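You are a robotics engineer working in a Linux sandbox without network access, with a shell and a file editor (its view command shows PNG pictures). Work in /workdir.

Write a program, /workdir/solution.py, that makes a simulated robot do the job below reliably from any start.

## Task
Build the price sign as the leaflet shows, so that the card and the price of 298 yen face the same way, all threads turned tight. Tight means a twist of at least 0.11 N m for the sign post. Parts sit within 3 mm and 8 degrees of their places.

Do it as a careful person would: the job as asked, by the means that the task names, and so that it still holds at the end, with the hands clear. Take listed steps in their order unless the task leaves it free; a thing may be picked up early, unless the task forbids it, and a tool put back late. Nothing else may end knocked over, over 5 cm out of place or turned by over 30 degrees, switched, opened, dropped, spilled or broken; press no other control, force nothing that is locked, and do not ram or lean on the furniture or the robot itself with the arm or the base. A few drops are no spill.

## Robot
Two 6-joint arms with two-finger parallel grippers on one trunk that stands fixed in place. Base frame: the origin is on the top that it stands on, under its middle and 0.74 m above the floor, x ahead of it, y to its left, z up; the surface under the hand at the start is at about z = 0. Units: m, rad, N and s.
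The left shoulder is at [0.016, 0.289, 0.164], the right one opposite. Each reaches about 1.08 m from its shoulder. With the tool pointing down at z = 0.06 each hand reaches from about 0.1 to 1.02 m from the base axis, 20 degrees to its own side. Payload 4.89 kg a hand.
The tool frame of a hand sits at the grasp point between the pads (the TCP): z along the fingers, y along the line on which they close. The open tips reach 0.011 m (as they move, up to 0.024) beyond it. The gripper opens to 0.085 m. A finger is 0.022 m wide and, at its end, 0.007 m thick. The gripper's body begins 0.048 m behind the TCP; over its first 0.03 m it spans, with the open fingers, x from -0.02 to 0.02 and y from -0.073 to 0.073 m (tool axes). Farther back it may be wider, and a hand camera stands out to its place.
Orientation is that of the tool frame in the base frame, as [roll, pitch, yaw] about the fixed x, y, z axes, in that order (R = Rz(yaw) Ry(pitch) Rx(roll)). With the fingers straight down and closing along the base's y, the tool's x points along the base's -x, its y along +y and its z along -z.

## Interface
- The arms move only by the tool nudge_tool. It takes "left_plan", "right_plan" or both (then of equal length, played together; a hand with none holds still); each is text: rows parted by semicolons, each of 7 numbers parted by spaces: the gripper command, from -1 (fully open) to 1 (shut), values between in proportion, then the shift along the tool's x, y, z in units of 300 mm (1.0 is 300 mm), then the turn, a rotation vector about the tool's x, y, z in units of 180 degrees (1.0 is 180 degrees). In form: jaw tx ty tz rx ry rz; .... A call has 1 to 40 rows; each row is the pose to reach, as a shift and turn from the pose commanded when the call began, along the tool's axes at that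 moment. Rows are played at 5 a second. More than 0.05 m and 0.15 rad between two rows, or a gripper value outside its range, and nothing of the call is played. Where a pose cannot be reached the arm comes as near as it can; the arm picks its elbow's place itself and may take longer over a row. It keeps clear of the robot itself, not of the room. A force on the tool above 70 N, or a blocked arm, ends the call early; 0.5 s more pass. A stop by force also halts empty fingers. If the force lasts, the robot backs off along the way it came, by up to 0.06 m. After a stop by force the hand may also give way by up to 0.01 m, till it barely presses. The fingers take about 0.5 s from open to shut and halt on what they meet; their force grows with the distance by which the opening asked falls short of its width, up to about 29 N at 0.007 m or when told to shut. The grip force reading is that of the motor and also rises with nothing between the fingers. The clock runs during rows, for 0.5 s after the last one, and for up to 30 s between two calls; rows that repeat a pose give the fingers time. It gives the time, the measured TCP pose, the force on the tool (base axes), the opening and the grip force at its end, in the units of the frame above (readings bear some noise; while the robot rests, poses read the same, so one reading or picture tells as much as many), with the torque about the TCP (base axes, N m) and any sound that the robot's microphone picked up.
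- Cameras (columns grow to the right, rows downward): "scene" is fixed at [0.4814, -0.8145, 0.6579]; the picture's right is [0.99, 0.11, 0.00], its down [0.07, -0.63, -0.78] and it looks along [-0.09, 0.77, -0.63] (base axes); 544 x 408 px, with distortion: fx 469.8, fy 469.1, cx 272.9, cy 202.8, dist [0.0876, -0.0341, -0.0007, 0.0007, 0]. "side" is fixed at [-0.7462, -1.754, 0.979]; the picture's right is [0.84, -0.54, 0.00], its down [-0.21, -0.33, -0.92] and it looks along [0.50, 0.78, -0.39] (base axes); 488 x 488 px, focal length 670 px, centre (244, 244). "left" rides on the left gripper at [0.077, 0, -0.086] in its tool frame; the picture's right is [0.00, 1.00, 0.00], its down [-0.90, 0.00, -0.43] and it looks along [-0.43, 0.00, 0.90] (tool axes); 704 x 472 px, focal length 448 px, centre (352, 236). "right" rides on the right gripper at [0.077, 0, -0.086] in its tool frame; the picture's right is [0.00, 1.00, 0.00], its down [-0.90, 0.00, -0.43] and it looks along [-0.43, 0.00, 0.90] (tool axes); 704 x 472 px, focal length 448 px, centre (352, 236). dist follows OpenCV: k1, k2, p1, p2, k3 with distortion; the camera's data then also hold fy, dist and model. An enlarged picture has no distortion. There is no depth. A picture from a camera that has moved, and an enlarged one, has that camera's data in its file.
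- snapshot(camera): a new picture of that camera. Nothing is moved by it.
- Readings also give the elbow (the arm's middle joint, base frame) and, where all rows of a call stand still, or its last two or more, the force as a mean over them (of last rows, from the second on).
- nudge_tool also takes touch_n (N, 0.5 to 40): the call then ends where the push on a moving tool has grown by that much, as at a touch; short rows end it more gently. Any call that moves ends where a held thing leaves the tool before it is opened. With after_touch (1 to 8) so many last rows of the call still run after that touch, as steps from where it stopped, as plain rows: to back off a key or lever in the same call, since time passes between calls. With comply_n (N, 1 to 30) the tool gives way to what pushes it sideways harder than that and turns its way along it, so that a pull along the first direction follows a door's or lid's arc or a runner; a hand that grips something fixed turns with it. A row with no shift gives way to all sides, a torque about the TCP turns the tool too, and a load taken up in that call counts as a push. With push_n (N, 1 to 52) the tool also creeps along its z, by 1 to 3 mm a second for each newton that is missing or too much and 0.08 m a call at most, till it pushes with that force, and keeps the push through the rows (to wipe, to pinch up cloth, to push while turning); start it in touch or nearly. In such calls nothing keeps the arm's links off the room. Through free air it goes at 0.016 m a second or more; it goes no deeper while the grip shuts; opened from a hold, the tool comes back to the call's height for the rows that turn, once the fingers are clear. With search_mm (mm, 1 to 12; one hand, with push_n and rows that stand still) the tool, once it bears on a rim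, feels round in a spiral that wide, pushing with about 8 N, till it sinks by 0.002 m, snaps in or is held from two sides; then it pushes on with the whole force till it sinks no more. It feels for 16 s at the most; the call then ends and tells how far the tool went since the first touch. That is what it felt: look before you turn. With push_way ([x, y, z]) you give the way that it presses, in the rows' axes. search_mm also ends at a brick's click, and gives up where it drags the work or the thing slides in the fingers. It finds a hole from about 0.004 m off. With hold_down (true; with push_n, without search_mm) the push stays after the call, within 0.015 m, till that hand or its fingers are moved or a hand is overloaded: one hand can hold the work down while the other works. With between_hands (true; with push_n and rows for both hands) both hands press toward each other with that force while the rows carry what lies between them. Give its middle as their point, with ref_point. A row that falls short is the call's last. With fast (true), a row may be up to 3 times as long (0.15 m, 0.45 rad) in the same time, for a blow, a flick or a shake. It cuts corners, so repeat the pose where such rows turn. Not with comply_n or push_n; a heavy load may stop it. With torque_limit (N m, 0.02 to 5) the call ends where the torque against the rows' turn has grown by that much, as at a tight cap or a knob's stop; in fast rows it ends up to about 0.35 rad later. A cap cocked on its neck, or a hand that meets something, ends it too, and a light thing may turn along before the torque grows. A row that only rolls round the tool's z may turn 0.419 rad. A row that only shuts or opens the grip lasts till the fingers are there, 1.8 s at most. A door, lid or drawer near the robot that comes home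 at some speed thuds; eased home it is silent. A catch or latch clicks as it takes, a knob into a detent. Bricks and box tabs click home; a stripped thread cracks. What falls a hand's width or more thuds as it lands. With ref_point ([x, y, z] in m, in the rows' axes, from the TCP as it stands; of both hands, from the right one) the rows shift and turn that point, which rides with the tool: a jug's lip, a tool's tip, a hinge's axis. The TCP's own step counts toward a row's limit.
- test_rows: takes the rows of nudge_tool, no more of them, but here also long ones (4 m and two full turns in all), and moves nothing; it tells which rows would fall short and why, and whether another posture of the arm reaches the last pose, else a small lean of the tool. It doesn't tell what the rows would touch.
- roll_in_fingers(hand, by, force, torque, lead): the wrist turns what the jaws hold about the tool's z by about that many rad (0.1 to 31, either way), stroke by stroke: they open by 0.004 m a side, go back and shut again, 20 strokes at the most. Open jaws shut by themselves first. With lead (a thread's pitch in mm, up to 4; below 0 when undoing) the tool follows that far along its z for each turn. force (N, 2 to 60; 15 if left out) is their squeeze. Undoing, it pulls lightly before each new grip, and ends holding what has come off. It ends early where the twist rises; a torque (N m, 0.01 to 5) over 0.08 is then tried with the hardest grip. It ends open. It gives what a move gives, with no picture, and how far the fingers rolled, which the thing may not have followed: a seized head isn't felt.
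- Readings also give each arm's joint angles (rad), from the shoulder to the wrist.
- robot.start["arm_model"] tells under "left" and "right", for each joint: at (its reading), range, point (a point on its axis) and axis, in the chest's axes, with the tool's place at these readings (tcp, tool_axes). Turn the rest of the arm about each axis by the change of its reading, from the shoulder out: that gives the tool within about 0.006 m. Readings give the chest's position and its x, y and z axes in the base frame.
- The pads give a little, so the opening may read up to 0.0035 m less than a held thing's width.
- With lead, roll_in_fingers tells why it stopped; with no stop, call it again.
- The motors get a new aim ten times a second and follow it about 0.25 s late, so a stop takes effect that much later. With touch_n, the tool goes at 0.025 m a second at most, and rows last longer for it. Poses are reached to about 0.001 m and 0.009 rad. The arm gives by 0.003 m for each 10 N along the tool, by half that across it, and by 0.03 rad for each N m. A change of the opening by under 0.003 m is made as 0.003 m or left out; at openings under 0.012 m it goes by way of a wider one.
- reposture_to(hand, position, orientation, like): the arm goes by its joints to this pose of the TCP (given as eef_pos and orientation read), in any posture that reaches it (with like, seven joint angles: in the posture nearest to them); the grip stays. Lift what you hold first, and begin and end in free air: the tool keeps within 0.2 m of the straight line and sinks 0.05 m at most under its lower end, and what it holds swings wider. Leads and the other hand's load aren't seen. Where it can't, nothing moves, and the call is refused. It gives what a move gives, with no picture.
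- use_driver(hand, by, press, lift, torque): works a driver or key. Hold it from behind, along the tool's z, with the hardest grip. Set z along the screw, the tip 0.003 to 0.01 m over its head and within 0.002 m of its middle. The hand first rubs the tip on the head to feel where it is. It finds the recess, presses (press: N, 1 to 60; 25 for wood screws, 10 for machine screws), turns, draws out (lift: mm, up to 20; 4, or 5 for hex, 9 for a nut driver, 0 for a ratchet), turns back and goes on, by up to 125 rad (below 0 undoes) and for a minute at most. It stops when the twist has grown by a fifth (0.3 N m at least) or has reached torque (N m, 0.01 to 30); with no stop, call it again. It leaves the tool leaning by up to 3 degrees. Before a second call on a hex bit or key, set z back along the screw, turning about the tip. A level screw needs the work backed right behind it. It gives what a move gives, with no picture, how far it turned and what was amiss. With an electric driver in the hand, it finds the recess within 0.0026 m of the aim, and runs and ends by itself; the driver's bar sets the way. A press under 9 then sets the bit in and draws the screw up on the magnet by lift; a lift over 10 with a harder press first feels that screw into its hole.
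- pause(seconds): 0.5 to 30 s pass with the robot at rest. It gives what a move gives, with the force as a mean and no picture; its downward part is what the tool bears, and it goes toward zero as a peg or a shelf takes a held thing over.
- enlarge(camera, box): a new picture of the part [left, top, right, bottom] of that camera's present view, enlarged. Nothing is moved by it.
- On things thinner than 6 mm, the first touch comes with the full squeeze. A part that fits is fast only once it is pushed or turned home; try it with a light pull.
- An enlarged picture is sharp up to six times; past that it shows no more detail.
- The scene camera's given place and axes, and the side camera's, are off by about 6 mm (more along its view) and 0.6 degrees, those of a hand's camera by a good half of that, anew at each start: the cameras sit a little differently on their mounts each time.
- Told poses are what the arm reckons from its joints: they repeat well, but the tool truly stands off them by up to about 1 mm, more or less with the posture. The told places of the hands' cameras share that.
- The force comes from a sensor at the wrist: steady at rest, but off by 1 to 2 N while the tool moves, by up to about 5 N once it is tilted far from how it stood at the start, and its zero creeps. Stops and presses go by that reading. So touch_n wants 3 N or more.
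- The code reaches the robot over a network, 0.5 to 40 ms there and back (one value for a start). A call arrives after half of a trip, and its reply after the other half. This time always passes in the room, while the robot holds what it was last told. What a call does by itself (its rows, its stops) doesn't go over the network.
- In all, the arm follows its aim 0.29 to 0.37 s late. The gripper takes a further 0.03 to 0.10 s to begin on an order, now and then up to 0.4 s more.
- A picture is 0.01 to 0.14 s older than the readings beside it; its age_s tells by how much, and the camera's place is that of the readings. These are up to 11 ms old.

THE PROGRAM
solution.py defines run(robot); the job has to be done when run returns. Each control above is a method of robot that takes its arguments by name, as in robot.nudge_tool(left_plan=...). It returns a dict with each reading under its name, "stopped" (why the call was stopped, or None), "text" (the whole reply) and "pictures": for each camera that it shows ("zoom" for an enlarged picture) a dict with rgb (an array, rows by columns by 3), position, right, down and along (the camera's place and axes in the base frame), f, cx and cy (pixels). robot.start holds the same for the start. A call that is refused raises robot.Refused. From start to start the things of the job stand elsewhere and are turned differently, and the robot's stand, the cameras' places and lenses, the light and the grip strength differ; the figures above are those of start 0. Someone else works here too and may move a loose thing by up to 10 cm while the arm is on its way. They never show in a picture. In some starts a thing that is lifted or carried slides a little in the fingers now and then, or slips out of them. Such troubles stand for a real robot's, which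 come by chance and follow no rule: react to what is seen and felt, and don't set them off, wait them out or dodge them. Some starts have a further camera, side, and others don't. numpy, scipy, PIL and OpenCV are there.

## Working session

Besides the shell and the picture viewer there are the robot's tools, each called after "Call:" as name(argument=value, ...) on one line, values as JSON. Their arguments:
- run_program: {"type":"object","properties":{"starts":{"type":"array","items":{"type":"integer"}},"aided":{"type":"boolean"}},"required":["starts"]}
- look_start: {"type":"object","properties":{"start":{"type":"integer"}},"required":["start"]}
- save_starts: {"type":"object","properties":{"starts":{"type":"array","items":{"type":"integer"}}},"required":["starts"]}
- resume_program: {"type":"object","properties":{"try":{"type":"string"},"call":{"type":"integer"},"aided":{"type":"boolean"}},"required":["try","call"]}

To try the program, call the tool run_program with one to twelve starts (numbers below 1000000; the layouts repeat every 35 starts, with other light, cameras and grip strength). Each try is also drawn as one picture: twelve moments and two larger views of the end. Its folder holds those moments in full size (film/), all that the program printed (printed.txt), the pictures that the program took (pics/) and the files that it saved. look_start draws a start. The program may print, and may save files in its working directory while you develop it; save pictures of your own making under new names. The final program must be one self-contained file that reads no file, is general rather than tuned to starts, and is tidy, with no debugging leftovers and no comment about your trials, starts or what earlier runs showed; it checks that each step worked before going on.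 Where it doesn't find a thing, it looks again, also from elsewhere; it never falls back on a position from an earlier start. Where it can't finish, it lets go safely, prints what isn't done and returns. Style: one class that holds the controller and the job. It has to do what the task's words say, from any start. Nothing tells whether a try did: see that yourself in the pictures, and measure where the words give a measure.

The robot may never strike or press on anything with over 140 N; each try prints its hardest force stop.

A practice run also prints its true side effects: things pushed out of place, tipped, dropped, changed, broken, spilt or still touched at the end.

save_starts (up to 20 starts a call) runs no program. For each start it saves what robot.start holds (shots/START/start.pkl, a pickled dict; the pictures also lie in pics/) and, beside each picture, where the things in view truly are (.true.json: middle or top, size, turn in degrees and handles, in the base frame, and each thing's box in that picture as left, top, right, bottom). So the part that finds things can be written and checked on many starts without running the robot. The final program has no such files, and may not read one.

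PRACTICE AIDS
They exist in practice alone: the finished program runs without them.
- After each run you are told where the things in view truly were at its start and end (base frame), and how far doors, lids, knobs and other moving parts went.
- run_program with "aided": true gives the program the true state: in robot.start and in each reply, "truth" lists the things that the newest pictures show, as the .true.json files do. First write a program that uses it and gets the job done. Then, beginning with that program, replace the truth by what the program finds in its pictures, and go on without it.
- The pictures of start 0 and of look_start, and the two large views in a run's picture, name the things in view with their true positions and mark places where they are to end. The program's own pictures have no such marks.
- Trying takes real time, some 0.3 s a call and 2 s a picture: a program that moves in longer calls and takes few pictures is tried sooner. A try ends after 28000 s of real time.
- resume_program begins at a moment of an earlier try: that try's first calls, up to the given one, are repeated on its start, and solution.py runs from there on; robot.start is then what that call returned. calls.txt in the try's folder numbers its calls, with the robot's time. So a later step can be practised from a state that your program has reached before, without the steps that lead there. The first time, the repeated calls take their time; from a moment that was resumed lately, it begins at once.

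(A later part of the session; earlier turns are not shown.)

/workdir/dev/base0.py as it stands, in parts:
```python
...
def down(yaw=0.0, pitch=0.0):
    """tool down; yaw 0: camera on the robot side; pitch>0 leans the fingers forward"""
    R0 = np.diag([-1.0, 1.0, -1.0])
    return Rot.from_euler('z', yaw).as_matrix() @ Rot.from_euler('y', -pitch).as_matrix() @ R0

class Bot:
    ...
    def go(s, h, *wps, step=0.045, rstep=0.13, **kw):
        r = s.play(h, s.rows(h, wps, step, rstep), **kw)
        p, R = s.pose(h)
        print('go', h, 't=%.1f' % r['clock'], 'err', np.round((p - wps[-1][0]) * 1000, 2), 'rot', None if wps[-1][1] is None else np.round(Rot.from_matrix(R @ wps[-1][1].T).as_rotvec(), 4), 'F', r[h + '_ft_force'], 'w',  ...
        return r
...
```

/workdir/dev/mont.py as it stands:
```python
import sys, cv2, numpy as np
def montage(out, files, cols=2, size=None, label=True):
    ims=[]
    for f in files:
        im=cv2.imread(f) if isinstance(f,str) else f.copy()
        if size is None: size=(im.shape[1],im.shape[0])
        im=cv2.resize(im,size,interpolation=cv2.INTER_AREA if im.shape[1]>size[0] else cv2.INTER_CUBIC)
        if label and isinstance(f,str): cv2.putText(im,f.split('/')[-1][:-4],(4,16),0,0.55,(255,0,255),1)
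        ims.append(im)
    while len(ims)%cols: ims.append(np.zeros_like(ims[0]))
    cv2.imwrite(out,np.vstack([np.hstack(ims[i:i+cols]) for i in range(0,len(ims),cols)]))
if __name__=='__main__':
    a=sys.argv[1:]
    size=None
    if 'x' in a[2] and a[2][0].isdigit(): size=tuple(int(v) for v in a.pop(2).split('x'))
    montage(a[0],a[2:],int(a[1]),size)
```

View /workdir/dev/m1.png

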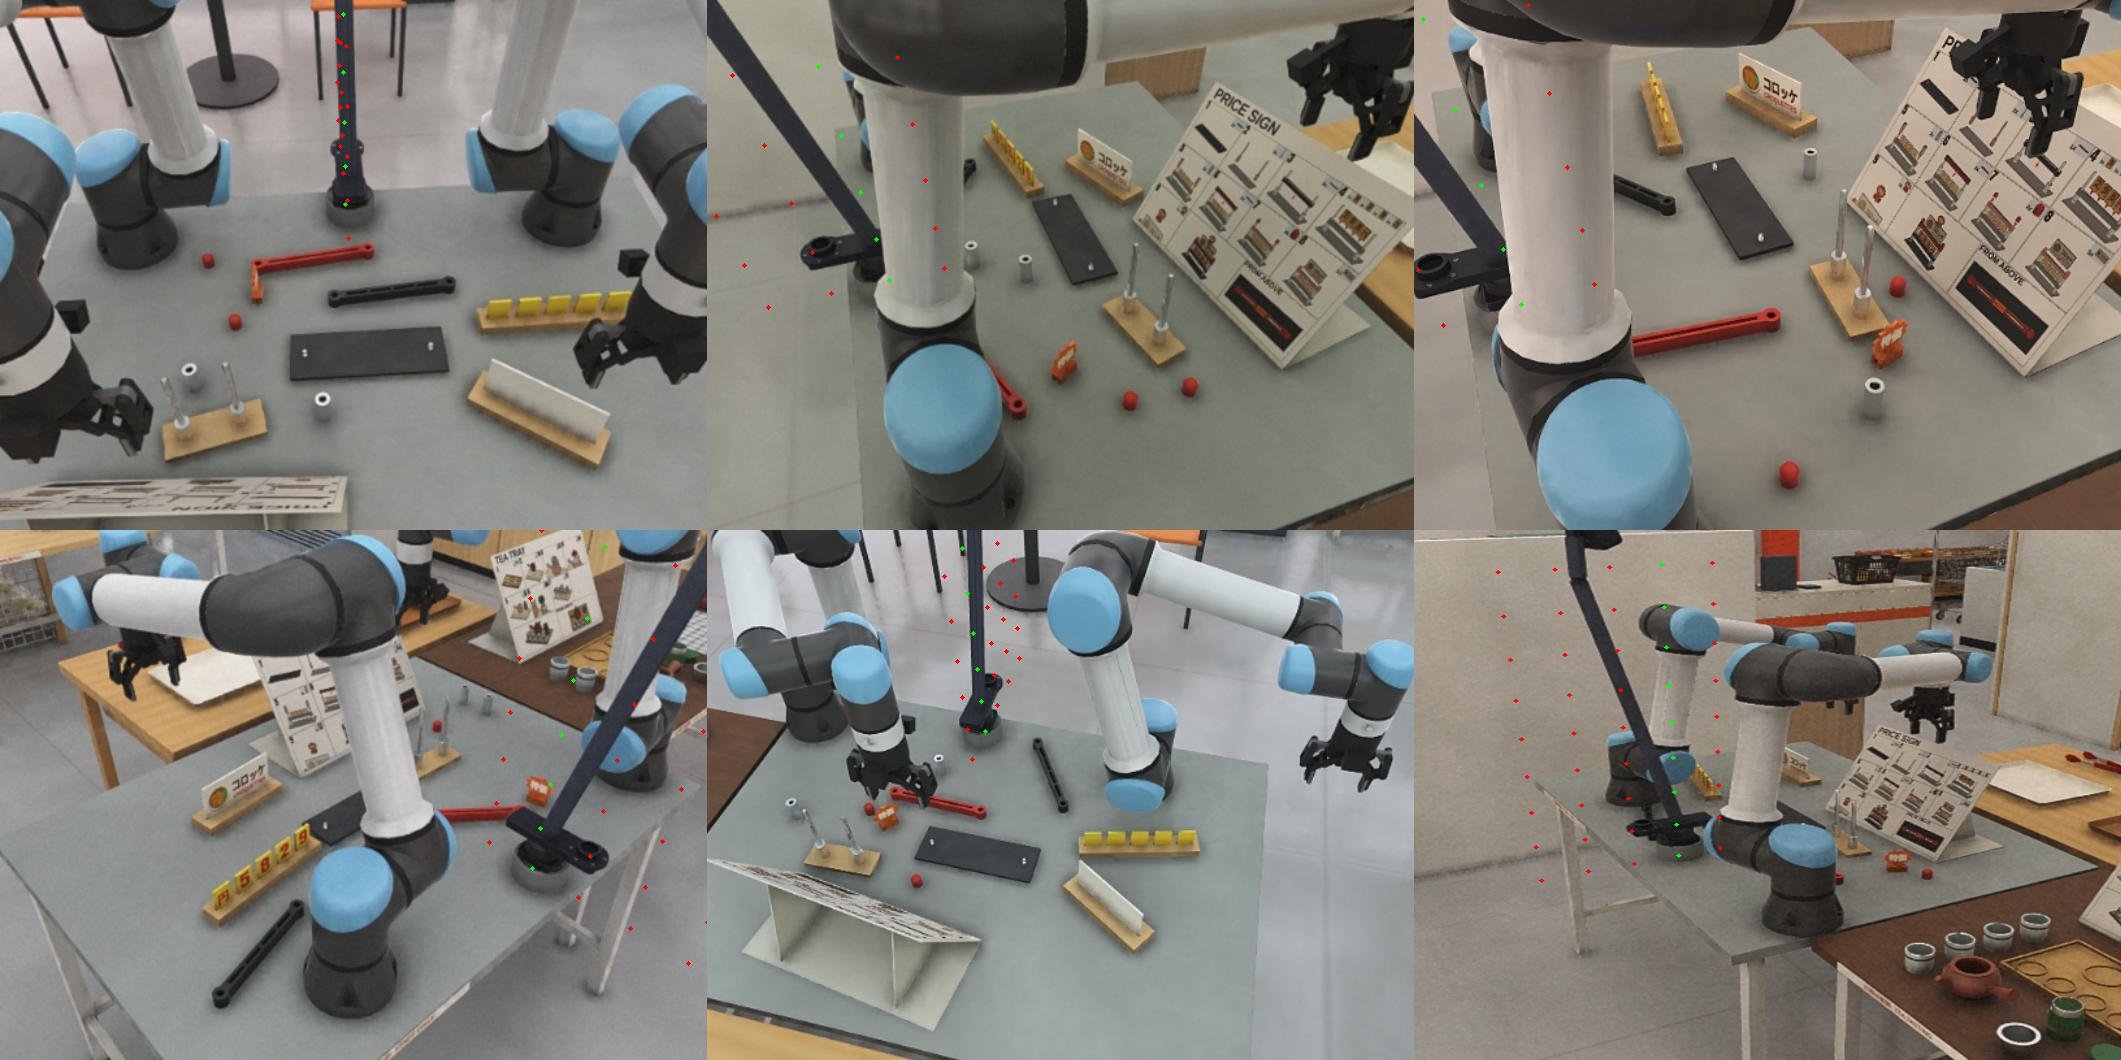

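```bash
cd /workdir; cat > dev/p1_head.py <<'EOF'
"""Builds the price sign of the leaflet with two arms and their hand cameras.

Poses are 4 x 4 matrices. A part's frame has its origin in the middle of its underside, z up, x along its
length (the way its print is read) and its printed face toward -y. The sign's frame is that of its foot.
"""
from itertools import product
from types import SimpleNamespace as Record

import cv2
import numpy as np
from scipy.ndimage import gaussian_filter1d, map_coordinates
from scipy.spatial.transform import Rotation

HANDS = ("left", "right")
OTHER = {"left": "right", "right": "left"}
MIRROR = {"left": np.array([1.0, -1.0, 1.0]), "right": np.ones(3)}
UP = np.array([0.0, 0.0, 1.0])
DOWN = np.diag([-1.0, 1.0, -1.0, 1.0])
FULL_OPENING = 0.0852

# The right arm; the left one is its mirror image.
ARM_BASE = np.array([0.06, -0.42, 0.164])
UPPER_ARM, FOREARM, WRIST_LINK, WRIST_OFFSET, HAND_LENGTH = 0.425, 0.392, 0.1, 0.134, 0.242
CAMERA_PLACE, CAMERA_TILT = np.array([0.077, 0.0, -0.086]), 0.4447


def shift(x=0.0, y=0.0, z=0.0):
    pose = np.eye(4)
    pose[:3, 3] = x, y, z
    return pose


def turn(x=0.0, y=0.0, z=0.0):
    pose = np.eye(4)
    pose[:3, :3] = Rotation.from_rotvec([x, y, z]).as_matrix()
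    return pose


def flat(x, y, z=0.0, yaw=0.0):
    return shift(x, y, z) @ turn(z=yaw)


def moved(pose, points):
    return np.asarray(points) @ pose[:3, :3].T + pose[:3, 3]


def inverse(pose):
    return np.linalg.inv(pose)


def rotation_vector(pose):
    return Rotation.from_matrix(pose[:3, :3]).as_rotvec()


def heading(pose):
    return np.arctan2(pose[1, 0], pose[0, 0])


def wrapped(angle, period=2 * np.pi):
    return (angle + period / 2) % period - period / 2


def apart(a, b):
    """Level distance between the origins of two poses."""
    return np.hypot(*(a[:2, 3] - b[:2, 3]))


def unit(v):
    return v / np.maximum(np.linalg.norm(v, axis=-1, keepdims=True), 1e-12)


def beads(a, b, radius, count):
    """Spheres (x, y, z, radius) on the line from a to b."""
    centres = np.linspace(a, b, count)
    return np.c_[centres, np.full(count, radius)]


class Trouble(Exception):
    """A step did not work out."""
EOF
cat > dev/p2_arm.py <<'EOF'
    # ------------------------------------------------------------------ the robot's body

    @staticmethod
    def arm_shape(hand, tool):
        """The arm with its tool at this pose: spheres for its links and the wrist's roll; None if out of reach."""
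        mirror = MIRROR[hand]
        along, across = tool[:3, 2] * mirror, tool[:3, 0] * mirror
        wrist = tool[:3, 3] * mirror - HAND_LENGTH * along
        span = np.hypot(*(wrist - ARM_BASE)[:2])
        if span < WRIST_OFFSET + 0.03:
            return None
        pan = np.arctan2(*(wrist - ARM_BASE)[1::-1]) - np.arcsin(WRIST_OFFSET / span)
        out, side = np.array([np.cos(pan), np.sin(pan), 0]), np.array([-np.sin(pan), np.cos(pan), 0])
        link = unit(np.cross(along, side))
        knuckle = wrist - WRIST_LINK * link
        u, v = (knuckle - ARM_BASE) @ out, (knuckle - ARM_BASE)[2]
        cosine = (u * u + v * v - UPPER_ARM ** 2 - FOREARM ** 2) / (2 * UPPER_ARM * FOREARM)
        if not -0.95 < cosine < 0.97 or abs(along @ side) > 0.9:
            return None
        bend = np.arccos(cosine)
        lift = np.arctan2(u, v) - np.arctan2(FOREARM * np.sin(bend), UPPER_ARM + FOREARM * cosine)
        if lift < -1.55 or abs(pan) > 2.8:
            return None
        elbow = ARM_BASE + UPPER_ARM * (np.sin(lift) * out + np.cos(lift) * UP)
        near = np.vstack([beads(ARM_BASE * [1, 1, 0.1], ARM_BASE * [1, 1, 0.2], 0.08, 1),
                          beads(ARM_BASE * [1, 1, 0.45], ARM_BASE * [1, 1, 1.12], 0.06, 4),
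                          beads(ARM_BASE + 0.04 * side, ARM_BASE + 0.158 * side, 0.06, 5),
                          beads(ARM_BASE + 0.138 * side, elbow + 0.138 * side, 0.052, 12)])
        middle = np.vstack([beads(elbow + 0.02 * side, elbow + 0.147 * side, 0.056, 4),
                            beads(elbow + 0.007 * side, knuckle - 0.127 * side, 0.04, 11)])
        far = np.vstack([beads(knuckle - 0.147 * side, knuckle, 0.042, 5),
                         beads(knuckle - 0.02 * link, wrist, 0.042, 4),
                         beads(wrist - 0.02 * along, wrist + 0.1 * along, 0.042, 4)])
        for spheres in (near, middle, far):
            spheres[:, :3] *= mirror
        roll = np.arctan2(np.cross(-link, across) @ along, -link @ across)
        return Record(near=near, middle=middle, far=far, roll=roll, pan=pan)

    @staticmethod
    def tip_reach(opening):
        """How far the finger tips stand out beyond the TCP."""
        return np.interp(opening, [0, 0.02, 0.04, 0.06, 0.075, FULL_OPENING], [0.0242, 0.0240, 0.0226, 0.0196, 0.0155, 0.011])

    def hand_shape(self, tool, opening):
        """Spheres for the fingers, the gripper's body and the camera."""
        half, tip = opening / 2, self.tip_reach(opening)
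        finger = [(x, half + 0.0035, tip - depth, 0.005) for x in (-0.006, 0, 0.006) for depth in (0.005, 0.014)]
        finger += [(0, half + 0.006, tip - 0.026, 0.011), (0, half + 0.012, tip - 0.046, 0.015),
                   (0, half * 0.75 + 0.025, tip - 0.062, 0.016), (0, half * 0.3 + 0.04, -0.08, 0.02)]
        spheres = np.array(finger + [(x, -y, z, r) for x, y, z, r in finger]
                           + [(0, 0, -0.068, 0.02), (0, 0, -0.095, 0.028), (0, 0, -0.13, 0.04),
                              (0.082, 0, -0.1, 0.019), (0.055, 0, -0.113, 0.014), (-0.043, 0, -0.103, 0.024)])
        spheres[:, :3] = moved(tool, spheres[:, :3])
        return spheres

    @staticmethod
    def gap_between(a, b):
        distances = np.linalg.norm(a[:, None, :3] - b[None, :, :3], axis=2)
        return (distances - a[:, None, 3] - b[None, :, 3]).min()

    def body_gap(self, hand, tool, opening, other_tool):
        """The least distance of this arm from itself, the trunk and the other arm."""
        arm, other = self.arm_shape(hand, tool), self.arm_shape(OTHER[hand], other_tool)
        if arm is None or abs(arm.roll) > 2.95:
            return -1.0
        gripper = self.hand_shape(tool, opening)
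        fixed = [beads([0, 0, 0.01], [0, 0, 0.04], 0.047, 2), beads([-0.1, 0, 0.09], [0.04, 0, 0.09], 0.035, 5),
                 beads([0.02, 0, 0.1], [-0.22, 0, 0.8], 0.028, 22)]
        if other is not None:
            fixed += [other.near, other.middle, other.far, self.hand_shape(other_tool, FULL_OPENING)]
        return min(self.gap_between(np.vstack([arm.far, gripper]), arm.near),
                   self.gap_between(gripper[-6:], arm.middle),
                   self.gap_between(np.vstack([arm.near[10:], arm.middle, arm.far, gripper]), np.vstack(fixed)))
EOF
cat dev/p1_head.py > solution.py; echo "
class S:" >> solution.py; cat dev/p2_arm.py >> solution.py; cat dev/base0.py >> solution.py; cat >> solution.py <<'EOF'
import re
def run(robot):
    b = Bot(robot); s = S(); rng = np.random.default_rng(1); log = []
    def P(h):
        p, R = b.pose(h); T = np.eye(4); T[:3, :3] = R; T[:3, 3] = p; return T
    b.go('left', (np.array([0.55, 0.2, 0.38]), down()), (np.array([0.35, 0.65, 0.38]), down()))
    b.go('right', (np.array([0.66, -0.33, 0.38]), down()), (np.array([0.38, -0.15, 0.33]), down()))
    T0 = P('right')
    for i in range(300):
        kind = i % 3
        xy = [rng.uniform([-0.05, -0.65], [0.3, -0.15]), rng.uniform([-0.08, -0.15], [0.08, 0.15]), rng.uniform([0.0, 0.15], [0.4, 0.5])][kind]
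        yaw = rng.uniform(-2, 2); z0 = rng.uniform(0.15, 0.35); pit = rng.choice([0, 0, -0.44])
        A = flat(0.38, np.clip(xy[1], -0.55, 0.1), z0, yaw) @ turn(y=-pit) @ DOWN; B = flat(*xy, z0, yaw) @ turn(y=-pit) @ DOWN; C = flat(*xy, 0.03, yaw) @ turn(y=-pit) @ DOWN
        rows = []
        for T in (A, B, C):
            D = inverse(T0) @ T; rows.append([-1, *(D[:3, 3] / 0.3), *(rotation_vector(D) / np.pi)])
        try: r = robot.test_rows(right_plan='; '.join(' '.join('%.5f' % v for v in r) for r in rows))
        except robot.Refused as e: r = {'text': str(e)}
        log.append((A, B, C, P('left'), r['text']))
    pickle.dump(log, open('rows.pkl', 'wb'))
EOF
```

```text
(no output)
```

Call:
run_program(starts=[0], aided=true)

```text
start 0: the program ran to its end; ended at 18 s after 302 calls; force stops 0; side effects: none; picture: runs/007_start0/film.png
truly, at the start (base frame, m): spacer tube middle [0.399, -0.116, 0.026], turned -67.0 degrees; red end cap middle [0.259, -0.307, 0.013], turned 79.0 degrees; spacer tube middle [0.276, -0.398, 0.026], turned -49.0 degrees; red end cap middle [0.441, -0.404, 0.013], turned 87.0 degrees; black price rail middle [0.102, 0.205, 0.011], turned -38.0 degrees; red card rail middle [0.159, -0.022, 0.011], turned -102.0 degrees; yen tile middle [0.288, 0.361, 0.034], turned -102.0 degrees; eight tile middle [0.267, 0.263, 0.034], turned -102.0 degrees; two tile middle [0.257, 0.214, 0.034], turned -102.0 degrees; nine tile middle [0.246, 0.165, 0.034], turned -102.0 degrees; croquette card middle [0.494, 0.186, 0.051], turned -94.0 degrees; orange offer flag middle [0.199, -0.269, 0.033], turned -168.0 degrees; sign post middle [0.376, -0.266, 0.088], turned 77.0 degrees; sign post middle [0.357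, -0.343, 0.088], turned 77.0 degrees; price sign leaflet middle [0.603, -0.205, 0.133], turned -94.0 degrees; card rack middle [0.495, 0.186, 0.01], turned -94.0 degrees
truly, at the end (base frame, m): spacer tube middle [0.399, -0.116, 0.026], turned -67.0 degrees; red end cap middle [0.259, -0.307, 0.013], turned 79.0 degrees; spacer tube middle [0.276, -0.398, 0.026], turned -49.0 degrees; red end cap middle [0.441, -0.404, 0.013], turned 87.0 degrees; black price rail middle [0.102, 0.205, 0.011], turned -38.0 degrees; red card rail middle [0.159, -0.022, 0.011], turned -102.0 degrees; yen tile middle [0.288, 0.361, 0.034], turned -102.0 degrees; eight tile middle [0.267, 0.263, 0.034], turned -102.0 degrees; two tile middle [0.257, 0.214, 0.034], turned -102.0 degrees; nine tile middle [0.246, 0.165, 0.034], turned -102.0 degrees; croquette card middle [0.494, 0.186, 0.051], turned -94.0 degrees; orange offer flag middle [0.199, -0.269, 0.033], turned -168.0 degrees; sign post middle [0.376, -0.266, 0.088], turned 77.0 degrees; sign post middle [0.357, -0.343, 0.088], turned 77.0 degrees; price sign leaflet middle [0.603, -0.205, 0.133], turned -94.0 degrees; sign foot middle [0.31, -0.04, 0.011], turned -90.0 degrees
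go left t=3.7 err [-0.7 -0.3 -0.2] rot [-0.0056 -0.002  -0.0006] F [-0.2, -0.1, 0.2] w 0.0852 stop None q [-1.044, -0.344, 0.0, 1.766, 1.419, 1.567, -1.044] []
go right t=6.3 err [-0.6  0.4  0.2] rot [-0.0016 -0.003   0.0016] F [0.1, 0.1, 0.6] w 0.0852 stop None q [0.379, -0.227, 0.0, 1.813, 1.588, 1.574, 0.377] []
```

```bash
cd /workdir; cat > dev/chk_rows.py <<'EOF'
import pickle,re,sys,collections
exec(open('/workdir/dev/p1_head.py').read()+'\nclass S:\n'+open('/workdir/dev/p2_arm.py').read())
s=S(); L=pickle.load(open('/workdir/runs/007_start0/rows.pkl','rb'))
ok=[];bad=collections.defaultdict(list)
for i,(A,B,C,O,t) in enumerate(L):
    def seg(P,Q,u):
        T=P.copy(); T[:3,3]=P[:3,3]+(Q[:3,3]-P[:3,3])*u; return T
    g=[min(s.body_gap('right',seg(P,Q,u),0.0852,O) for u in np.linspace(0,1,25)) for P,Q in ((A,A),(A,B),(B,C))]
    m=re.search(r'\(row (\d): (.*?); short by ([\d.]+) m and ([\d.]+)',t)
    if not m: ok.append(min(g)); continue
    k=int(m[1])-1
    P,Q=((A,A),(A,B),(B,C))[k]; d=np.linalg.norm(Q[:3,3]-P[:3,3])
    bad[m[2][:50],i%3].append((round(g[k]*1000), round(1000*s.body_gap('right',seg(P,Q,1-float(m[3])/max(d,1e-6)),0.0852,O)) if k else None))
print('ok',np.sort(np.round(np.array(ok)*1000)).astype(int)[:70])
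for k,v in bad.items(): print(k,len(v),'model min gap on refused',sorted(a for a,b in v)[-8:],'at stop',sorted(b for a,b in v if b is not None)[-25:])
EOF
python3 dev/chk_rows.py
```

```text
ok [-1000   -14   -12    -6    -3     1     2     4     6    10    11    12
    13    15    17    19    23    24    27    28    28    29    29    29
    30    31    32    33    34    34    35    36    37    38    38    39
    39    40    41    42    47    49    51    55    57    60    61    62
    63    63    70    82    84    86    90    98    98    98   100   102
   105   140]
("the arm would meet the robot's body", 1) 64 model min gap on refused [-17, -15, -15, -14, -13, -11, -9, 1] at stop [-8, -8, -7, -6, -6, -6, -6, -5, -5, -5, -5, -4, -4, -3, -3, -1, -1, -1, -1, 0, 1, 1, 1, 24, 29]
('the arm would meet the other arm', 2) 71 model min gap on refused [-13, -12, -8, -6, -2, 1, 14, 17] at stop [28, 29, 29, 31, 31, 33, 34, 35, 35, 36, 36, 37, 38, 38, 40, 40, 41, 41, 41, 42, 46, 46, 49, 50, 51]
("the arm would meet the robot's body", 0) 66 model min gap on refused [16, 16, 18, 20, 21, 22, 24, 26] at stop [28, 28, 28, 28, 29, 29, 29, 29, 30, 30, 30, 30, 30, 30, 30, 31, 31, 32, 32, 32, 32, 34, 34, 34, 35]
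('joint 6 at its end (1 is at the shoulder)', 0) 7 model min gap on refused [-1000, -1000, -1000, -1000, -1000, -1000, -1000] at stop [-1000, -1000, -1000, -1000, -1000, -1000, -1000]
('the arm would meet the other arm', 1) 11 model min gap on refused [-18, -15, -9, -8, 1, 4, 21, 23] at stop [-6, 32, 32, 35, 37, 38, 38, 40, 44, 46, 53]
("the arm can't take that pose from this posture", 0) 3 model min gap on refused [-1000, -1000, -1000] at stop [-1000, -1000, -1000]
('joint 6 at its end (1 is at the shoulder)', 2) 1 model min gap on refused [-1000] at stop [-1000]
('joint 3 at its end (1 is at the shoulder)', 2) 10 model min gap on refused [-1000, -1000, -1000, -1000, -1000, -1000, -1000, -1000] at stop [-1000, -1000, -1000, -1000, -1000, -1000, -1000, -1000, -1000, -1000]
('joint 6 at its end (1 is at the shoulder)', 1) 5 model min gap on refused [-1000, -1000, -1000, -1000, -1000] at stop [-1000, -1000, -1000, -1000, -1000]
```

```bash
cd /workdir; python3 - <<'EOF'
s=open('dev/p2_arm.py').read()
a=s.index('    @staticmethod\n    def tip_reach'); b=s.index('    def hand_shape')
s=s[:a]+'''    @staticmethod
    def tip_reach(opening):
        """How far the finger tips stand out beyond the TCP; they swing on links."""
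        sine = 0.635 - (FULL_OPENING - opening) / 2 / 0.05715
        return 0.011 + 0.05715 * (np.sqrt(1 - sine ** 2) - 0.7725)

'''+s[b:]
a=s.index('    def body_gap')
s=s[:a]+'''    def body_gap(self, hand, tool, opening, other_tool=None):
        """The room to spare between this arm and itself, the trunk and the other arm."""
        arm = self.arm_shape(hand, tool)
        if arm is None or abs(arm.roll) > 2.95:
            return -1.0
        gripper = self.hand_shape(tool, opening)
        moving = np.vstack([arm.near[9:], arm.middle, arm.far, gripper])
        gaps = [self.gap_between(np.vstack([arm.far, gripper]), arm.near) - 0.033,
                self.gap_between(gripper[-3:], arm.middle) - 0.01,
                self.gap_between(moving, TRUNK) - 0.01]
        other_tool = self.aim[OTHER[hand]] if other_tool is None else other_tool
        other = self.arm_shape(OTHER[hand], other_tool)
        if other is not None:
            spheres = [other.near, other.middle, other.far, self.hand_shape(other_tool, FULL_OPENING)]
            gaps.append(self.gap_between(moving, np.vstack(spheres)) - 0.05)
        return min(gaps)

    # ------------------------------------------------------------------ moving

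    def tool(self, hand):
        """The measured pose of the tool."""
        pose = shift(*self.reading[hand + "_eef_pos"])
        pose[:3, :3] = Rotation.from_euler("xyz", self.reading[hand + "_orientation"]).as_matrix()
        return pose

    def opening(self, hand):
        return self.reading[hand + "_grip_width"]

    def force(self, hand):
        return np.array(self.reading[hand + "_ft_force"])

    def keep_reading(self, hand, reply):
        """Takes a reply over and keeps the commanded pose within one step of the controller from the measured one."""
        self.reading = reply
        tool, aim = self.tool(hand), self.aim[hand]
        slack = 0.0 if reply["stopped"] else 1.0
        offset = np.clip(aim[:3, 3] - tool[:3, 3], -0.0008 * slack, 0.0008 * slack)
        twist = np.clip(rotation_vector(inverse(tool) @ aim), -0.006 * slack, 0.006 * slack)
        self.aim[hand] = shift(*offset) @ tool @ turn(*twist)

    def play(self, hand, poses, **options):
        """Moves the tool through the poses, a row each, and tells why it stopped, if it did."""
        for first in range(0, len(poses), 40):
            chunk, back = poses[first:first + 40], inverse(self.aim[hand])
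            rows = [[self.jaw[hand], *(back @ pose)[:3, 3] / 0.3, *rotation_vector(back @ pose) / np.pi] for pose in chunk]
            plan = "; ".join(" ".join(f"{value:.6f}" for value in row) for row in rows)
            reply = self.robot.nudge_tool(**{hand + "_plan": plan}, **options)
            self.aim[hand] = chunk[-1]
            if first + 40 >= len(poses) or reply["stopped"]:
                self.keep_reading(hand, reply)
                return reply["stopped"]

    def set_opening(self, hand, opening):
        """Chooses the opening that the next rows ask for."""
        self.jaw[hand] = float(np.clip(1 - 2 * opening / FULL_OPENING, -1, 1))

    def move_fingers(self, hand, opening):
        self.set_opening(hand, opening)
        self.play(hand, [self.aim[hand]] * 2)

    @staticmethod
    def line(start, goal, step=0.045, spin=None, pivot=None):
        """Poses from start to goal: straight, or round the pivot; spin is the turn about the upright."""
        if spin is None:
            spin = rotation_vector(goal @ inverse(start))[2]
        rest = rotation_vector(inverse(start) @ turn(z=-spin) @ goal)
        a, b = start[:3, 3], goal[:3, 3]
        length = np.linalg.norm(b - a)
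        if pivot is not None:
            from_pivot, to_pivot = complex(*(a - pivot)[:2]), complex(*(b - pivot)[:2])
            sweep = np.log(to_pivot / from_pivot)
            length = np.hypot(abs(sweep) * max(abs(from_pivot), abs(to_pivot)), b[2] - a[2])
        count = int(np.ceil(max(length / step, (abs(spin) + np.linalg.norm(rest)) / 0.135, 1)))
        shares = np.arange(1, count + 1) / count
        if count > 1:
            shares = np.r_[0.4 / count, shares[:-1], 1 - 0.4 / count, 1]
        poses = []
        for share in shares:
            pose = turn(z=spin * share) @ start @ turn(*rest * share)
            pose[:3, 3] = a + (b - a) * share
            if pivot is not None:
                point = from_pivot * np.exp(sweep * share)
                pose[:2, 3] = pivot[:2] + [point.real, point.imag]
            poses.append(pose)
        return poses

    @staticmethod
    def at_height(pose, height):
        return shift(z=height - pose[2, 3]) @ pose

    def route(self, hand, goal, height, step=0.045):
        """Poses that rise to the height, cross over clear of the robot and sink to the goal."""
        start = self.aim[hand]
        over_start, over_goal = self.at_height(start, max(height, start[2, 3])), self.at_height(goal, max(height, goal[2, 3]))
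        base = ARM_BASE * MIRROR[hand]
        spin = wrapped(heading(goal @ turn(z=np.pi / 2)) - heading(start @ turn(z=np.pi / 2)))
        allowed = min(0.0, self.body_gap(hand, over_start, self.opening(hand))) - 0.003
        for pivot, extra in product((None, base, base - [0.15, 0, 0]), (0, -np.sign(spin) * 2 * np.pi)):
            across = self.line(over_start, over_goal, step, spin + extra, pivot)
            if all(self.body_gap(hand, pose, self.opening(hand)) >= allowed for pose in across):
                rise = self.line(start, over_start, step) if over_start[2, 3] > start[2, 3] + 1e-4 else []
                sink = self.line(over_goal, goal, step) if over_goal[2, 3] > goal[2, 3] + 1e-4 else []
                return rise + across + sink
        raise Trouble("the arm finds no way there")

    def follow(self, hand, poses):
        """Moves through free air and settles at the last pose."""
        stopped = self.play(hand, poses + poses[-1:])
        if stopped or np.linalg.norm((self.tool(hand) - poses[-1])[:3, 3]) > 0.004:
            raise Trouble(f"the {hand} arm did not get there ({stopped or 'out of reach'})")

    def go(self, hand, goal, step=0.045):
        self.follow(hand, self.line(self.aim[hand], goal, step))

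    def travel(self, hand, goal, height, step=0.045):
        self.follow(hand, self.route(hand, goal, height, step))
'''
open('dev/p2_arm.py','w').write(s)
s=open('dev/p1_head.py').read()
s=s.replace('''class Trouble''','''TRUNK = np.vstack([beads([0, 0, 0.01], [0, 0, 0.04], 0.047, 2), beads([-0.1, 0, 0.09], [0.04, 0, 0.09], 0.035, 5),
                   beads([0.02, 0, 0.1], [-0.22, 0, 0.8], 0.028, 22)])


class Trouble''')
open('dev/p1_head.py','w').write(s)
EOF
cat > dev/exp_base.py <<'EOF'
    def __init__(self, robot):
        self.robot = robot; self.reading = robot.start
        self.aim = {h: self.tool(h) for h in HANDS}; self.jaw = {h: -1.0 for h in HANDS}
        self.n = 0; self.truth = []; self.logf = open('log.txt', 'w')
        self.note(robot.start)
    def log(self, *a):
        print(*a, file=self.logf, flush=True)
    def note(self, r):
        for t in r.get('truth', []):
            old = [o for o in self.truth if o['name'] == t['name'] and (np.allclose(o['centre'], t['centre'], atol=0.02) or t['name'] not in ('sign post', 'spacer tube', 'red end cap'))]
            for o in old: self.truth.remove(o)
            self.truth.append(t)
    def state(self, h, tag):
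        r = self.reading
        self.log(tag, 't=%.1f' % r['clock'], r[h + '_eef_pos'], r[h + '_orientation'], 'F', r[h + '_ft_force'], 'M', r[h + '_torque'], 'w', r[h + '_grip_width'], r[h + '_grip_force'], 'stop', r['stopped'],
                 {k: v for k, v in r.items() if not k.startswith(('left_', 'right_', 'chest', 'text', 'pictures', 'truth', 'clock', 'stopped', 'arm_model', 'left joints', 'right joints'))})
    def camera(self, h):
        c, s = np.cos(CAMERA_TILT), np.sin(CAMERA_TILT); m = shift(*CAMERA_PLACE); m[:3, :3] = np.array([[0, 1, 0], [-c, 0, -s], [-s, 0, c]]).T
        return self.tool(h) @ m
    def pic(self, h, tag, point=None, zoom=3, box=None):
        import pickle
        if point is not None:
            y = moved(inverse(self.camera(h)), point); u = y[:2] / y[2] * 448.2 + [352, 236]
            half = np.array([352, 236]) / zoom; u = np.clip(u, half, [704, 472] - half); box = [*(u - half), *(u + half)]
        r = self.robot.snapshot(camera=h) if box is None else self.robot.enlarge(camera=h, box=[int(round(v)) for v in box])
        p = dict(r['pictures'][h if box is None else 'zoom']); self.note(r)
        name = 'v%03d_%s' % (self.n, tag); self.n += 1
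        cv2.imwrite(name + '.png', p.pop('rgb')[:, :, ::-1])
        if h in HANDS: p.update(hand=h, tool=self.tool(h), opening=self.opening(h))
        p['truth'] = r.get('truth'); pickle.dump(p, open(name + '.pkl', 'wb'))
    def view_pose(self, x, y, z, yaw=0.0, pitch=-CAMERA_TILT):
        T = flat(0, 0, 0, yaw) @ turn(y=-pitch) @ DOWN
        return shift(*(np.array([x, y, z]) - T[:3, :3] @ CAMERA_PLACE)) @ T
    def park_pose(self, h):
        return flat(*(np.array([0.36, -0.58, 0.40]) * MIRROR[h]), -0.6 * MIRROR[h][1]) @ DOWN
    def survey(self):
        for h in HANDS: self.go(h, self.at_height(self.aim[h], 0.40))
        self.travel('left', self.park_pose('left'), 0.4)
        for h in ('right', 'left'):
            for i, (x, y, yaw) in enumerate([(0.24, -0.02, 0.4), (0.42, -0.05, 0), (0.40, -0.40, 0), (0.27, -0.34, 0)]):
                self.travel(h, self.view_pose(x, y * MIRROR[h][1], 0.52, yaw * MIRROR[h][1]), 0.38)
                self.pic(h, 'survey')
                if i == 0:
                    self.pic(h, 'fingA', box=[0, 295, 264, 472]); self.pic(h, 'fingB', box=[440, 295, 704, 472])
            self.travel(h, self.park_pose(h), 0.4)
    def true_pose(self, name, k=0):
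        t = sorted([t for t in self.truth if t['name'] == name], key=lambda t: -t['centre'][1])[k]
        return flat(t['centre'][0], t['centre'][1], t['foot_top_z'][0], np.radians(t['yaw']))
EOF
cat > dev/exp1.py <<'EOF'
    def pick(self, h, tag, P, gz, opening, yaws, top, gx=0.0):
        best = max(yaws, key=lambda y: min(0.03, *(self.body_gap(h, self.at_height(flat(*P[:2, 3], 0, y) @ DOWN, z), opening) for z in (P[2, 3] + gz, 0.15, 0.25))) - 0.002 * abs(wrapped(y)))
        G = flat(*P[:2, 3], P[2, 3] + gz, best) @ DOWN @ shift(x=gx)
        self.travel(h, shift(z=0.10) @ G, 0.26); self.pic(h, tag + '_look'); self.pic(h, tag + '_lookz', moved(P, [0, 0, top * 0.6]), 2.5)
        self.set_opening(h, opening); self.go(h, shift(z=0.03) @ G); self.go(h, G, 0.01); self.state(h, tag + ' down')
        self.move_fingers(h, 0); self.state(h, tag + ' grip')
        rel = inverse(self.tool(h)) @ P; rel[1, 3] = 0
        self.go(h, shift(z=0.04) @ G, 0.015); self.state(h, tag + ' lifted')
        return rel
    def place(self, h, tag, rel, goal, entry, yaws, height, touch=6, over=0.003):
        best = min(yaws, key=lambda y: abs(wrapped(y - 0.6 * MIRROR[h][1])))
        T = flat(*goal[:3, 3], best) @ DOWN @ shift(-rel[0, 3], 0, -rel[2, 3])
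        self.travel(h, shift(z=entry + 0.035) @ T @ shift(y=0.035), height, 0.03); self.state(h, tag + ' hover')
        self.pic(h, tag + '_held'); self.pic(h, tag + '_heldz', box=[176, 200, 528, 436 + 0]); self.pic(h, tag + '_target', moved(goal, [0, 0, entry]), 3)
        self.go(h, shift(z=entry + 0.008) @ T, 0.02); self.state(h, tag + ' above'); self.log('   aim', T[:3, 3])
        self.play(h, self.line(self.aim[h], shift(z=-over) @ T, 0.005), touch_n=touch); self.state(h, tag + ' inserted')
        self.log('   bottom z', (self.tool(h) @ rel)[2, 3])
        return T
    def release(self, h, tag, opening, rise=0.06):
        self.move_fingers(h, opening); self.state(h, tag + ' open')
        self.go(h, shift(z=rise) @ self.aim[h], 0.02); self.move_fingers(h, 0.09); self.pic(h, tag + '_after'); self.pic('scene', tag + '_scene')
        self.log('   truth', [(t['name'], t['centre'], t['foot_top_z'], t['yaw'], t['tilt']) for t in self.truth if abs(t['centre'][0] - self.sign[0, 3]) < 0.03 and abs(t['centre'][1] - self.sign[1, 3]) < 0.13])
    def posts(self):
        self.survey(); self.sign = self.true_pose('sign foot'); h = 'right'
        posts = [self.true_pose('sign post', k) for k in (0, 1)]
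        for k, P in enumerate(posts):
            tag = 'post%d' % k; self.sign = self.true_pose('sign foot')
            rel = self.pick(h, tag, P, 0.131, 0.035, [0.0], 0.151)
            T = self.place(h, tag, rel, self.sign @ shift((-0.105, 0.105)[k], 0, 0.008), 0.013, [0.6], 0.33)
            for i in range(4):
                r = self.robot.roll_in_fingers(hand=h, by=12.0, force=20, torque=0.14, lead=1.25); self.keep_reading(h, r); self.aim[h] = self.tool(h); self.state(h, tag + ' rolled')
                self.set_opening(h, self.opening(h)); self.pic(h, tag + '_rolled')
                self.log('   truth', [(t['name'], t['centre'], t['foot_top_z'], t['yaw'], t['tilt']) for t in self.truth if t['name'] in ('sign post', 'sign foot')])
                if 'tight' in r['text'] or r['stopped']: break
            self.release(h, tag, 0.04)

def run(robot):
    S(robot).posts()
EOF
(cat dev/p1_head.py; printf '\n\nclass S:\n'; cat dev/p2_arm.py dev/exp_base.py dev/exp1.py) > solution.py
```

```text
(no output)
```

Call:
run_program(starts=[0], aided=true)

```text
start 0: the program ran to its end; ended at 257 s after 69 calls; force stops 0; side effects: none; picture: runs/008_start0/film.png
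truly, at the start (base frame, m): spacer tube middle [0.399, -0.116, 0.026], turned -67.0 degrees; red end cap middle [0.259, -0.307, 0.013], turned 79.0 degrees; spacer tube middle [0.276, -0.398, 0.026], turned -49.0 degrees; red end cap middle [0.441, -0.404, 0.013], turned 87.0 degrees; black price rail middle [0.102, 0.205, 0.011], turned -38.0 degrees; red card rail middle [0.159, -0.022, 0.011], turned -102.0 degrees; yen tile middle [0.288, 0.361, 0.034], turned -102.0 degrees; eight tile middle [0.267, 0.263, 0.034], turned -102.0 degrees; two tile middle [0.257, 0.214, 0.034], turned -102.0 degrees; nine tile middle [0.246, 0.165, 0.034], turned -102.0 degrees; croquette card middle [0.494, 0.186, 0.051], turned -94.0 degrees; orange offer flag middle [0.199, -0.269, 0.033], turned -168.0 degrees; sign post middle [0.376, -0.266, 0.088], turned 77.0 degrees; sign post middle [0.357, -0.343, 0.088], turned 77.0 degrees; price sign leaflet middle [0.603, -0.205, 0.133], turned -94.0 degrees; card rack middle [0.495, 0.186, 0.01], turned -94.0 degrees
truly, at the end (base frame, m): spacer tube middle [0.399, -0.116, 0.026], turned -67.0 degrees; red end cap middle [0.259, -0.307, 0.013], turned 79.0 degrees; spacer tube middle [0.276, -0.398, 0.026], turned -49.0 degrees; red end cap middle [0.441, -0.404, 0.013], turned 87.0 degrees; black price rail middle [0.102, 0.205, 0.011], turned -38.0 degrees; red card rail middle [0.159, -0.022, 0.011], turned -102.0 degrees; yen tile middle [0.288, 0.361, 0.034], turned -102.0 degrees; eight tile middle [0.267, 0.263, 0.034], turned -102.0 degrees; two tile middle [0.257, 0.214, 0.034], turned -102.0 degrees; nine tile middle [0.246, 0.165, 0.034], turned -102.0 degrees; croquette card middle [0.494, 0.186, 0.051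], turned -94.0 degrees; orange offer flag middle [0.199, -0.269, 0.033], turned -168.0 degrees; sign post middle [0.311, 0.065, 0.086], turned 126.0 degrees; sign post middle [0.309, -0.145, 0.086], turned 126.0 degrees; sign foot middle [0.31, -0.04, 0.011], turned -91.0 degrees; peg block middle [0.367, -0.305, 0.012], turned -104.0 degrees
```

```bash
cd /workdir/runs/008_start0; cut -c1-520 log.txt; ls v*.png | tr '\n' ' '
```

```text
post0 down t=42.6 [0.376, -0.2656, 0.1435] [3.142, 0.002, 3.14] F [-0.2, 0.3, 0.4] M [-0.04, -0.04, 0.01] w 0.0352 0.0 stop None {}
post0 grip t=43.9 [0.376, -0.2655, 0.1436] [3.14, 0.002, 3.14] F [-0.6, 0.2, 1.1] M [0.02, -0.06, 0.02] w 0.01 28.8 stop None {}
post0 lifted t=45.8 [0.3761, -0.2664, 0.183] [3.142, 0.002, 3.14] F [-0.6, 0.1, -0.9] M [0.0, -0.09, -0.01] w 0.01 28.7 stop None {}
post0 hover t=52.5 [0.2907, 0.0943, 0.1873] [3.14, 0.003, -2.546] F [0.1, 0.5, 0.1] M [-0.06, 0.01, 0.02] w 0.01 28.8 stop None {}
post0 above t=54.5 [0.311, 0.0655, 0.1608] [3.14, 0.003, -2.546] F [-0.6, 0.1, 0.0] M [0.0, -0.09, 0.0] w 0.01 29.1 stop None {}
   aim [0.31021657 0.06514816 0.13959878]
post0 inserted t=56.3 [0.3105, 0.0656, 0.1455] [3.14, 0.005, -2.546] F [-1.2, 0.4, 1.0] M [0.05, 0.01, 0.02] w 0.01 28.8 stop stopped in row 6 (right hand): the force on the tool changed by as much as was asked; the commanded pose now lies on the row's line, as far along as the tool got {}
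   bottom z 0.013901724707279656
post0 rolled t=104.6 [0.3097, 0.0651, 0.1416] [-3.14, 0.001, -1.965] F [0.2, 0.3, 0.3] M [-0.04, 0.02, 0.0] w 0.016 0.1 stop None {'fingers rolled': 12.008, 'strokes': 6}
   truth [('sign post', [0.376, -0.266, 0.088], [0.012, 0.163], 77.0, 0), ('sign post', [0.291, 0.094, 0.131], [0.056, 0.207], 111.0, 0), ('sign post', [0.31, 0.065, 0.087], [0.012, 0.163], 144.0, 0), ('sign post', [0.357, -0.344, 0.088], [0.012, 0.163], 76.0, 0), ('sign foot', [0.31, -0.04, 0.011], [0.0, 0.021], -90.0, 0)]
post0 rolled t=141.9 [0.3117, 0.0645, 0.1403] [3.142, 0.016, 3.066] F [0.2, 0.3, 0.3] M [-0.05, 0.02, 0.01] w 0.016 0.1 stop it turns too hard, or the strokes slip, at about 0.11 N m {'fingers rolled': 7.208, 'strokes': 5}
   truth [('sign post', [0.376, -0.266, 0.088], [0.012, 0.163], 77.0, 0), ('sign post', [0.291, 0.094, 0.131], [0.056, 0.207], 111.0, 0), ('sign post', [0.311, 0.064, 0.086], [0.01, 0.161], 126.0, 0), ('sign post', [0.357, -0.344, 0.088], [0.012, 0.163], 76.0, 0), ('sign foot', [0.311, -0.041, 0.011], [0.0, 0.021], -90.0, 0)]
post0 open t=143.3 [0.3117, 0.0645, 0.1403] [3.142, 0.016, 3.066] F [0.1, 0.2, 0.2] M [-0.03, 0.0, 0.0] w 0.04 0.1 stop None {}
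   truth [('sign post', [0.311, 0.064, 0.086], [0.01, 0.161], 126.0, 0), ('sign foot', [0.311, -0.041, 0.011], [0.0, 0.021], -90.0, 0)]
post1 down t=154.7 [0.3565, -0.3436, 0.1433] [-3.14, -0.002, 3.142] F [0.0, 0.4, 0.8] M [-0.05, -0.01, 0.01] w 0.0348 0.1 stop None {}
post1 grip t=155.9 [0.3565, -0.3435, 0.1435] [-3.14, -0.002, 3.142] F [-0.3, 0.6, 0.9] M [-0.04, -0.03, 0.02] w 0.01 28.6 stop None {}
post1 lifted t=157.8 [0.3565, -0.3431, 0.183] [-3.14, -0.002, 3.142] F [-0.2, 0.1, -0.5] M [-0.01, -0.03, -0.01] w 0.01 28.2 stop None {}
post1 hover t=163.5 [0.2908, -0.118, 0.1873] [-3.138, 0.0, -2.543] F [-0.6, 0.5, -0.3] M [-0.07, -0.08, 0.02] w 0.01 28.8 stop None {}
post1 above t=165.6 [0.3095, -0.1462, 0.1604] [-3.138, 0.0, -2.543] F [-0.4, 0.2, 0.0] M [-0.04, -0.05, 0.01] w 0.01 28.8 stop None {}
   aim [ 0.3103701  -0.14643094  0.13949777]
post1 inserted t=167.4 [0.3096, -0.146, 0.1452] [-3.14, 0.002, -2.543] F [-0.6, 0.5, 1.5] M [0.02, -0.04, 0.01] w 0.01 29.1 stop stopped in row 6 (right hand): the force on the tool changed by as much as was asked; the commanded pose now lies on the row's line, as far along as the tool got {}
   bottom z 0.013704182358772438
post1 rolled t=207.2 [0.31, -0.1457, 0.1414] [3.142, -0.009, 1.168] F [-0.1, 0.7, 0.8] M [-0.08, -0.02, 0.01] w 0.016 0.0 stop None {'fingers rolled': 12.008, 'strokes': 5}
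   truth [('sign post', [0.376, -0.266, 0.088], [0.012, 0.163], 77.0, 0), ('sign post', [0.291, 0.094, 0.131], [0.056, 0.207], 111.0, 0), ('sign post', [0.357, -0.344, 0.088], [0.012, 0.163], 76.0, 0), ('sign post', [0.292, -0.118, 0.131], [0.056, 0.207], 111.0, 0), ('sign post', [0.311, 0.064, 0.086], [0.01, 0.161], 127.0, 0), ('sign post', [0.31, -0.146, 0.087], [0.012, 0.163], 143.0, 0), ('sign foot', [0.311, -0.041, 0.011], [0.0, 0.021], -90.0, 0)]
post1 rolled t=252.5 [0.3093, -0.1452, 0.1386] [-3.141, 0.002, -2.988] F [0.2, 0.7, 0.3] M [-0.1, 0.01, -0.01] w 0.016 0.1 stop it turns too hard, or the strokes slip, at about 0.12 N m {'fingers rolled': 6.929, 'strokes': 5}
   truth [('sign post', [0.376, -0.266, 0.088], [0.012, 0.163], 77.0, 0), ('sign post', [0.291, 0.094, 0.131], [0.056, 0.207], 111.0, 0), ('sign post', [0.357, -0.344, 0.088], [0.012, 0.163], 76.0, 0), ('sign post', [0.292, -0.118, 0.131], [0.056, 0.207], 111.0, 0), ('sign post', [0.311, 0.065, 0.086], [0.01, 0.161], 126.0, 0), ('sign post', [0.309, -0.145, 0.086], [0.01, 0.161], 126.0, 0), ('sign foot', [0.31, -0.04, 0.011], [0.0, 0.021], -91.0, 0)]
post1 open t=253.8 [0.3093, -0.1452, 0.1386] [-3.141, 0.002, -2.988] F [0.2, 0.5, 0.2] M [-0.07, 0.01, -0.01] w 0.04 0.0 stop None {}
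   truth [('sign post', [0.292, -0.118, 0.131], [0.056, 0.207], 111.0, 0), ('sign post', [0.311, 0.065, 0.086], [0.01, 0.161], 126.0, 0), ('sign post', [0.309, -0.145, 0.086], [0.01, 0.161], 126.0, 0), ('sign foot', [0.31, -0.04, 0.011], [0.0, 0.021], -91.0, 0)]
v000_survey.png v001_fingA.png v002_fingB.png v003_survey.png v004_survey.png v005_survey.png v006_survey.png v007_fingA.png v008_fingB.png v009_survey.png v010_survey.png v011_survey.png v012_post0_look.png v013_post0_lookz.png v014_post0_held.png v015_post0_heldz.png v016_post0_target.png v017_post0_rolled.png v018_post0_rolled.png v019_post0_after.png v020_post0_scene.png v021_post1_look.png v022_post1_lookz.png v023_post1_held.png v024_post1_heldz.png v025_post1_target.png v026_post1_rolled.png v027_post1_rolled.png v028_post1_after.png v029_post1_scene.png 
```

```bash
cd /workdir/runs/008_start0; python3 ../../dev/mont.py ../../dev/m1.png 3 v000* v003*.png 2>/dev/null; python3 ../../dev/mont.py ../../dev/m1.png 3 v000_survey.png v003_survey.png v004_survey.png v005_survey.png v006_survey.png v011_survey.png v012_post0_look.png v014_post0_held.png v015_post0_heldz.png v016_post0_target.png v018_post0_rolled.png v028_post1_after.png; cat calls.txt | tr '\n' ';'
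```

```text
1 1.9 s nudge_tool;2 3.8 s nudge_tool;3 7.4 s nudge_tool;4 11.1 s nudge_tool;5 11.2 s snapshot;6 11.2 s enlarge;7 11.3 s enlarge;8 13.6 s nudge_tool;9 13.6 s snapshot;10 16.5 s nudge_tool;11 16.5 s snapshot;12 18.6 s nudge_tool;13 18.7 s snapshot;14 21.6 s nudge_tool;15 25.4 s nudge_tool;16 25.5 s snapshot;17 25.5 s enlarge;18 25.6 s enlarge;19 27.9 s nudge_tool;20 27.9 s snapshot;21 30.8 s nudge_tool;22 30.9 s snapshot;23 33.0 s nudge_tool;24 33.0 s snapshot;25 35.9 s nudge_tool;26 39.0 s nudge_tool;27 39.0 s snapshot;28 39.1 s enlarge;29 40.8 s nudge_tool;30 42.6 s nudge_tool;31 43.9 s nudge_tool;32 45.8 s nudge_tool;33 52.5 s nudge_tool;34 52.5 s snapshot;35 52.5 s enlarge;36 52.6 s enlarge;37 54.5 s nudge_tool;38 56.3 s nudge_tool;39 104.6 s roll_in_fingers;40 104.7 s snapshot;41 141.9 s roll_in_fingers;42 142.0 s snapshot;43 143.3 s nudge_tool;44 145.2 s nudge_tool;45 146.6 s nudge_tool;46 146.7 s snapshot;47 146.7 s snapshot;48 151.0 s nudge_tool;49 151.1 s snapshot;50 151.1 s enlarge;51 152.8 s nudge_tool;52 154.7 s nudge_tool;53 155.9 s nudge_tool;54 157.8 s nudge_tool;55 163.5 s nudge_tool;56 163.5 s snapshot;57 163.6 s enlarge;58 163.7 s enlarge;59 165.6 s nudge_tool;60 167.4 s nudge_tool;61 207.2 s roll_in_fingers;62 207.2 s snapshot;63 252.5 s roll_in_fingers;64 252.5 s snapshot;65 253.8 s nudge_tool;66 255.7 s nudge_tool;67 257.4 s nudge_tool;68 257.4 s snapshot;69 257.5 s snapshot;
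```

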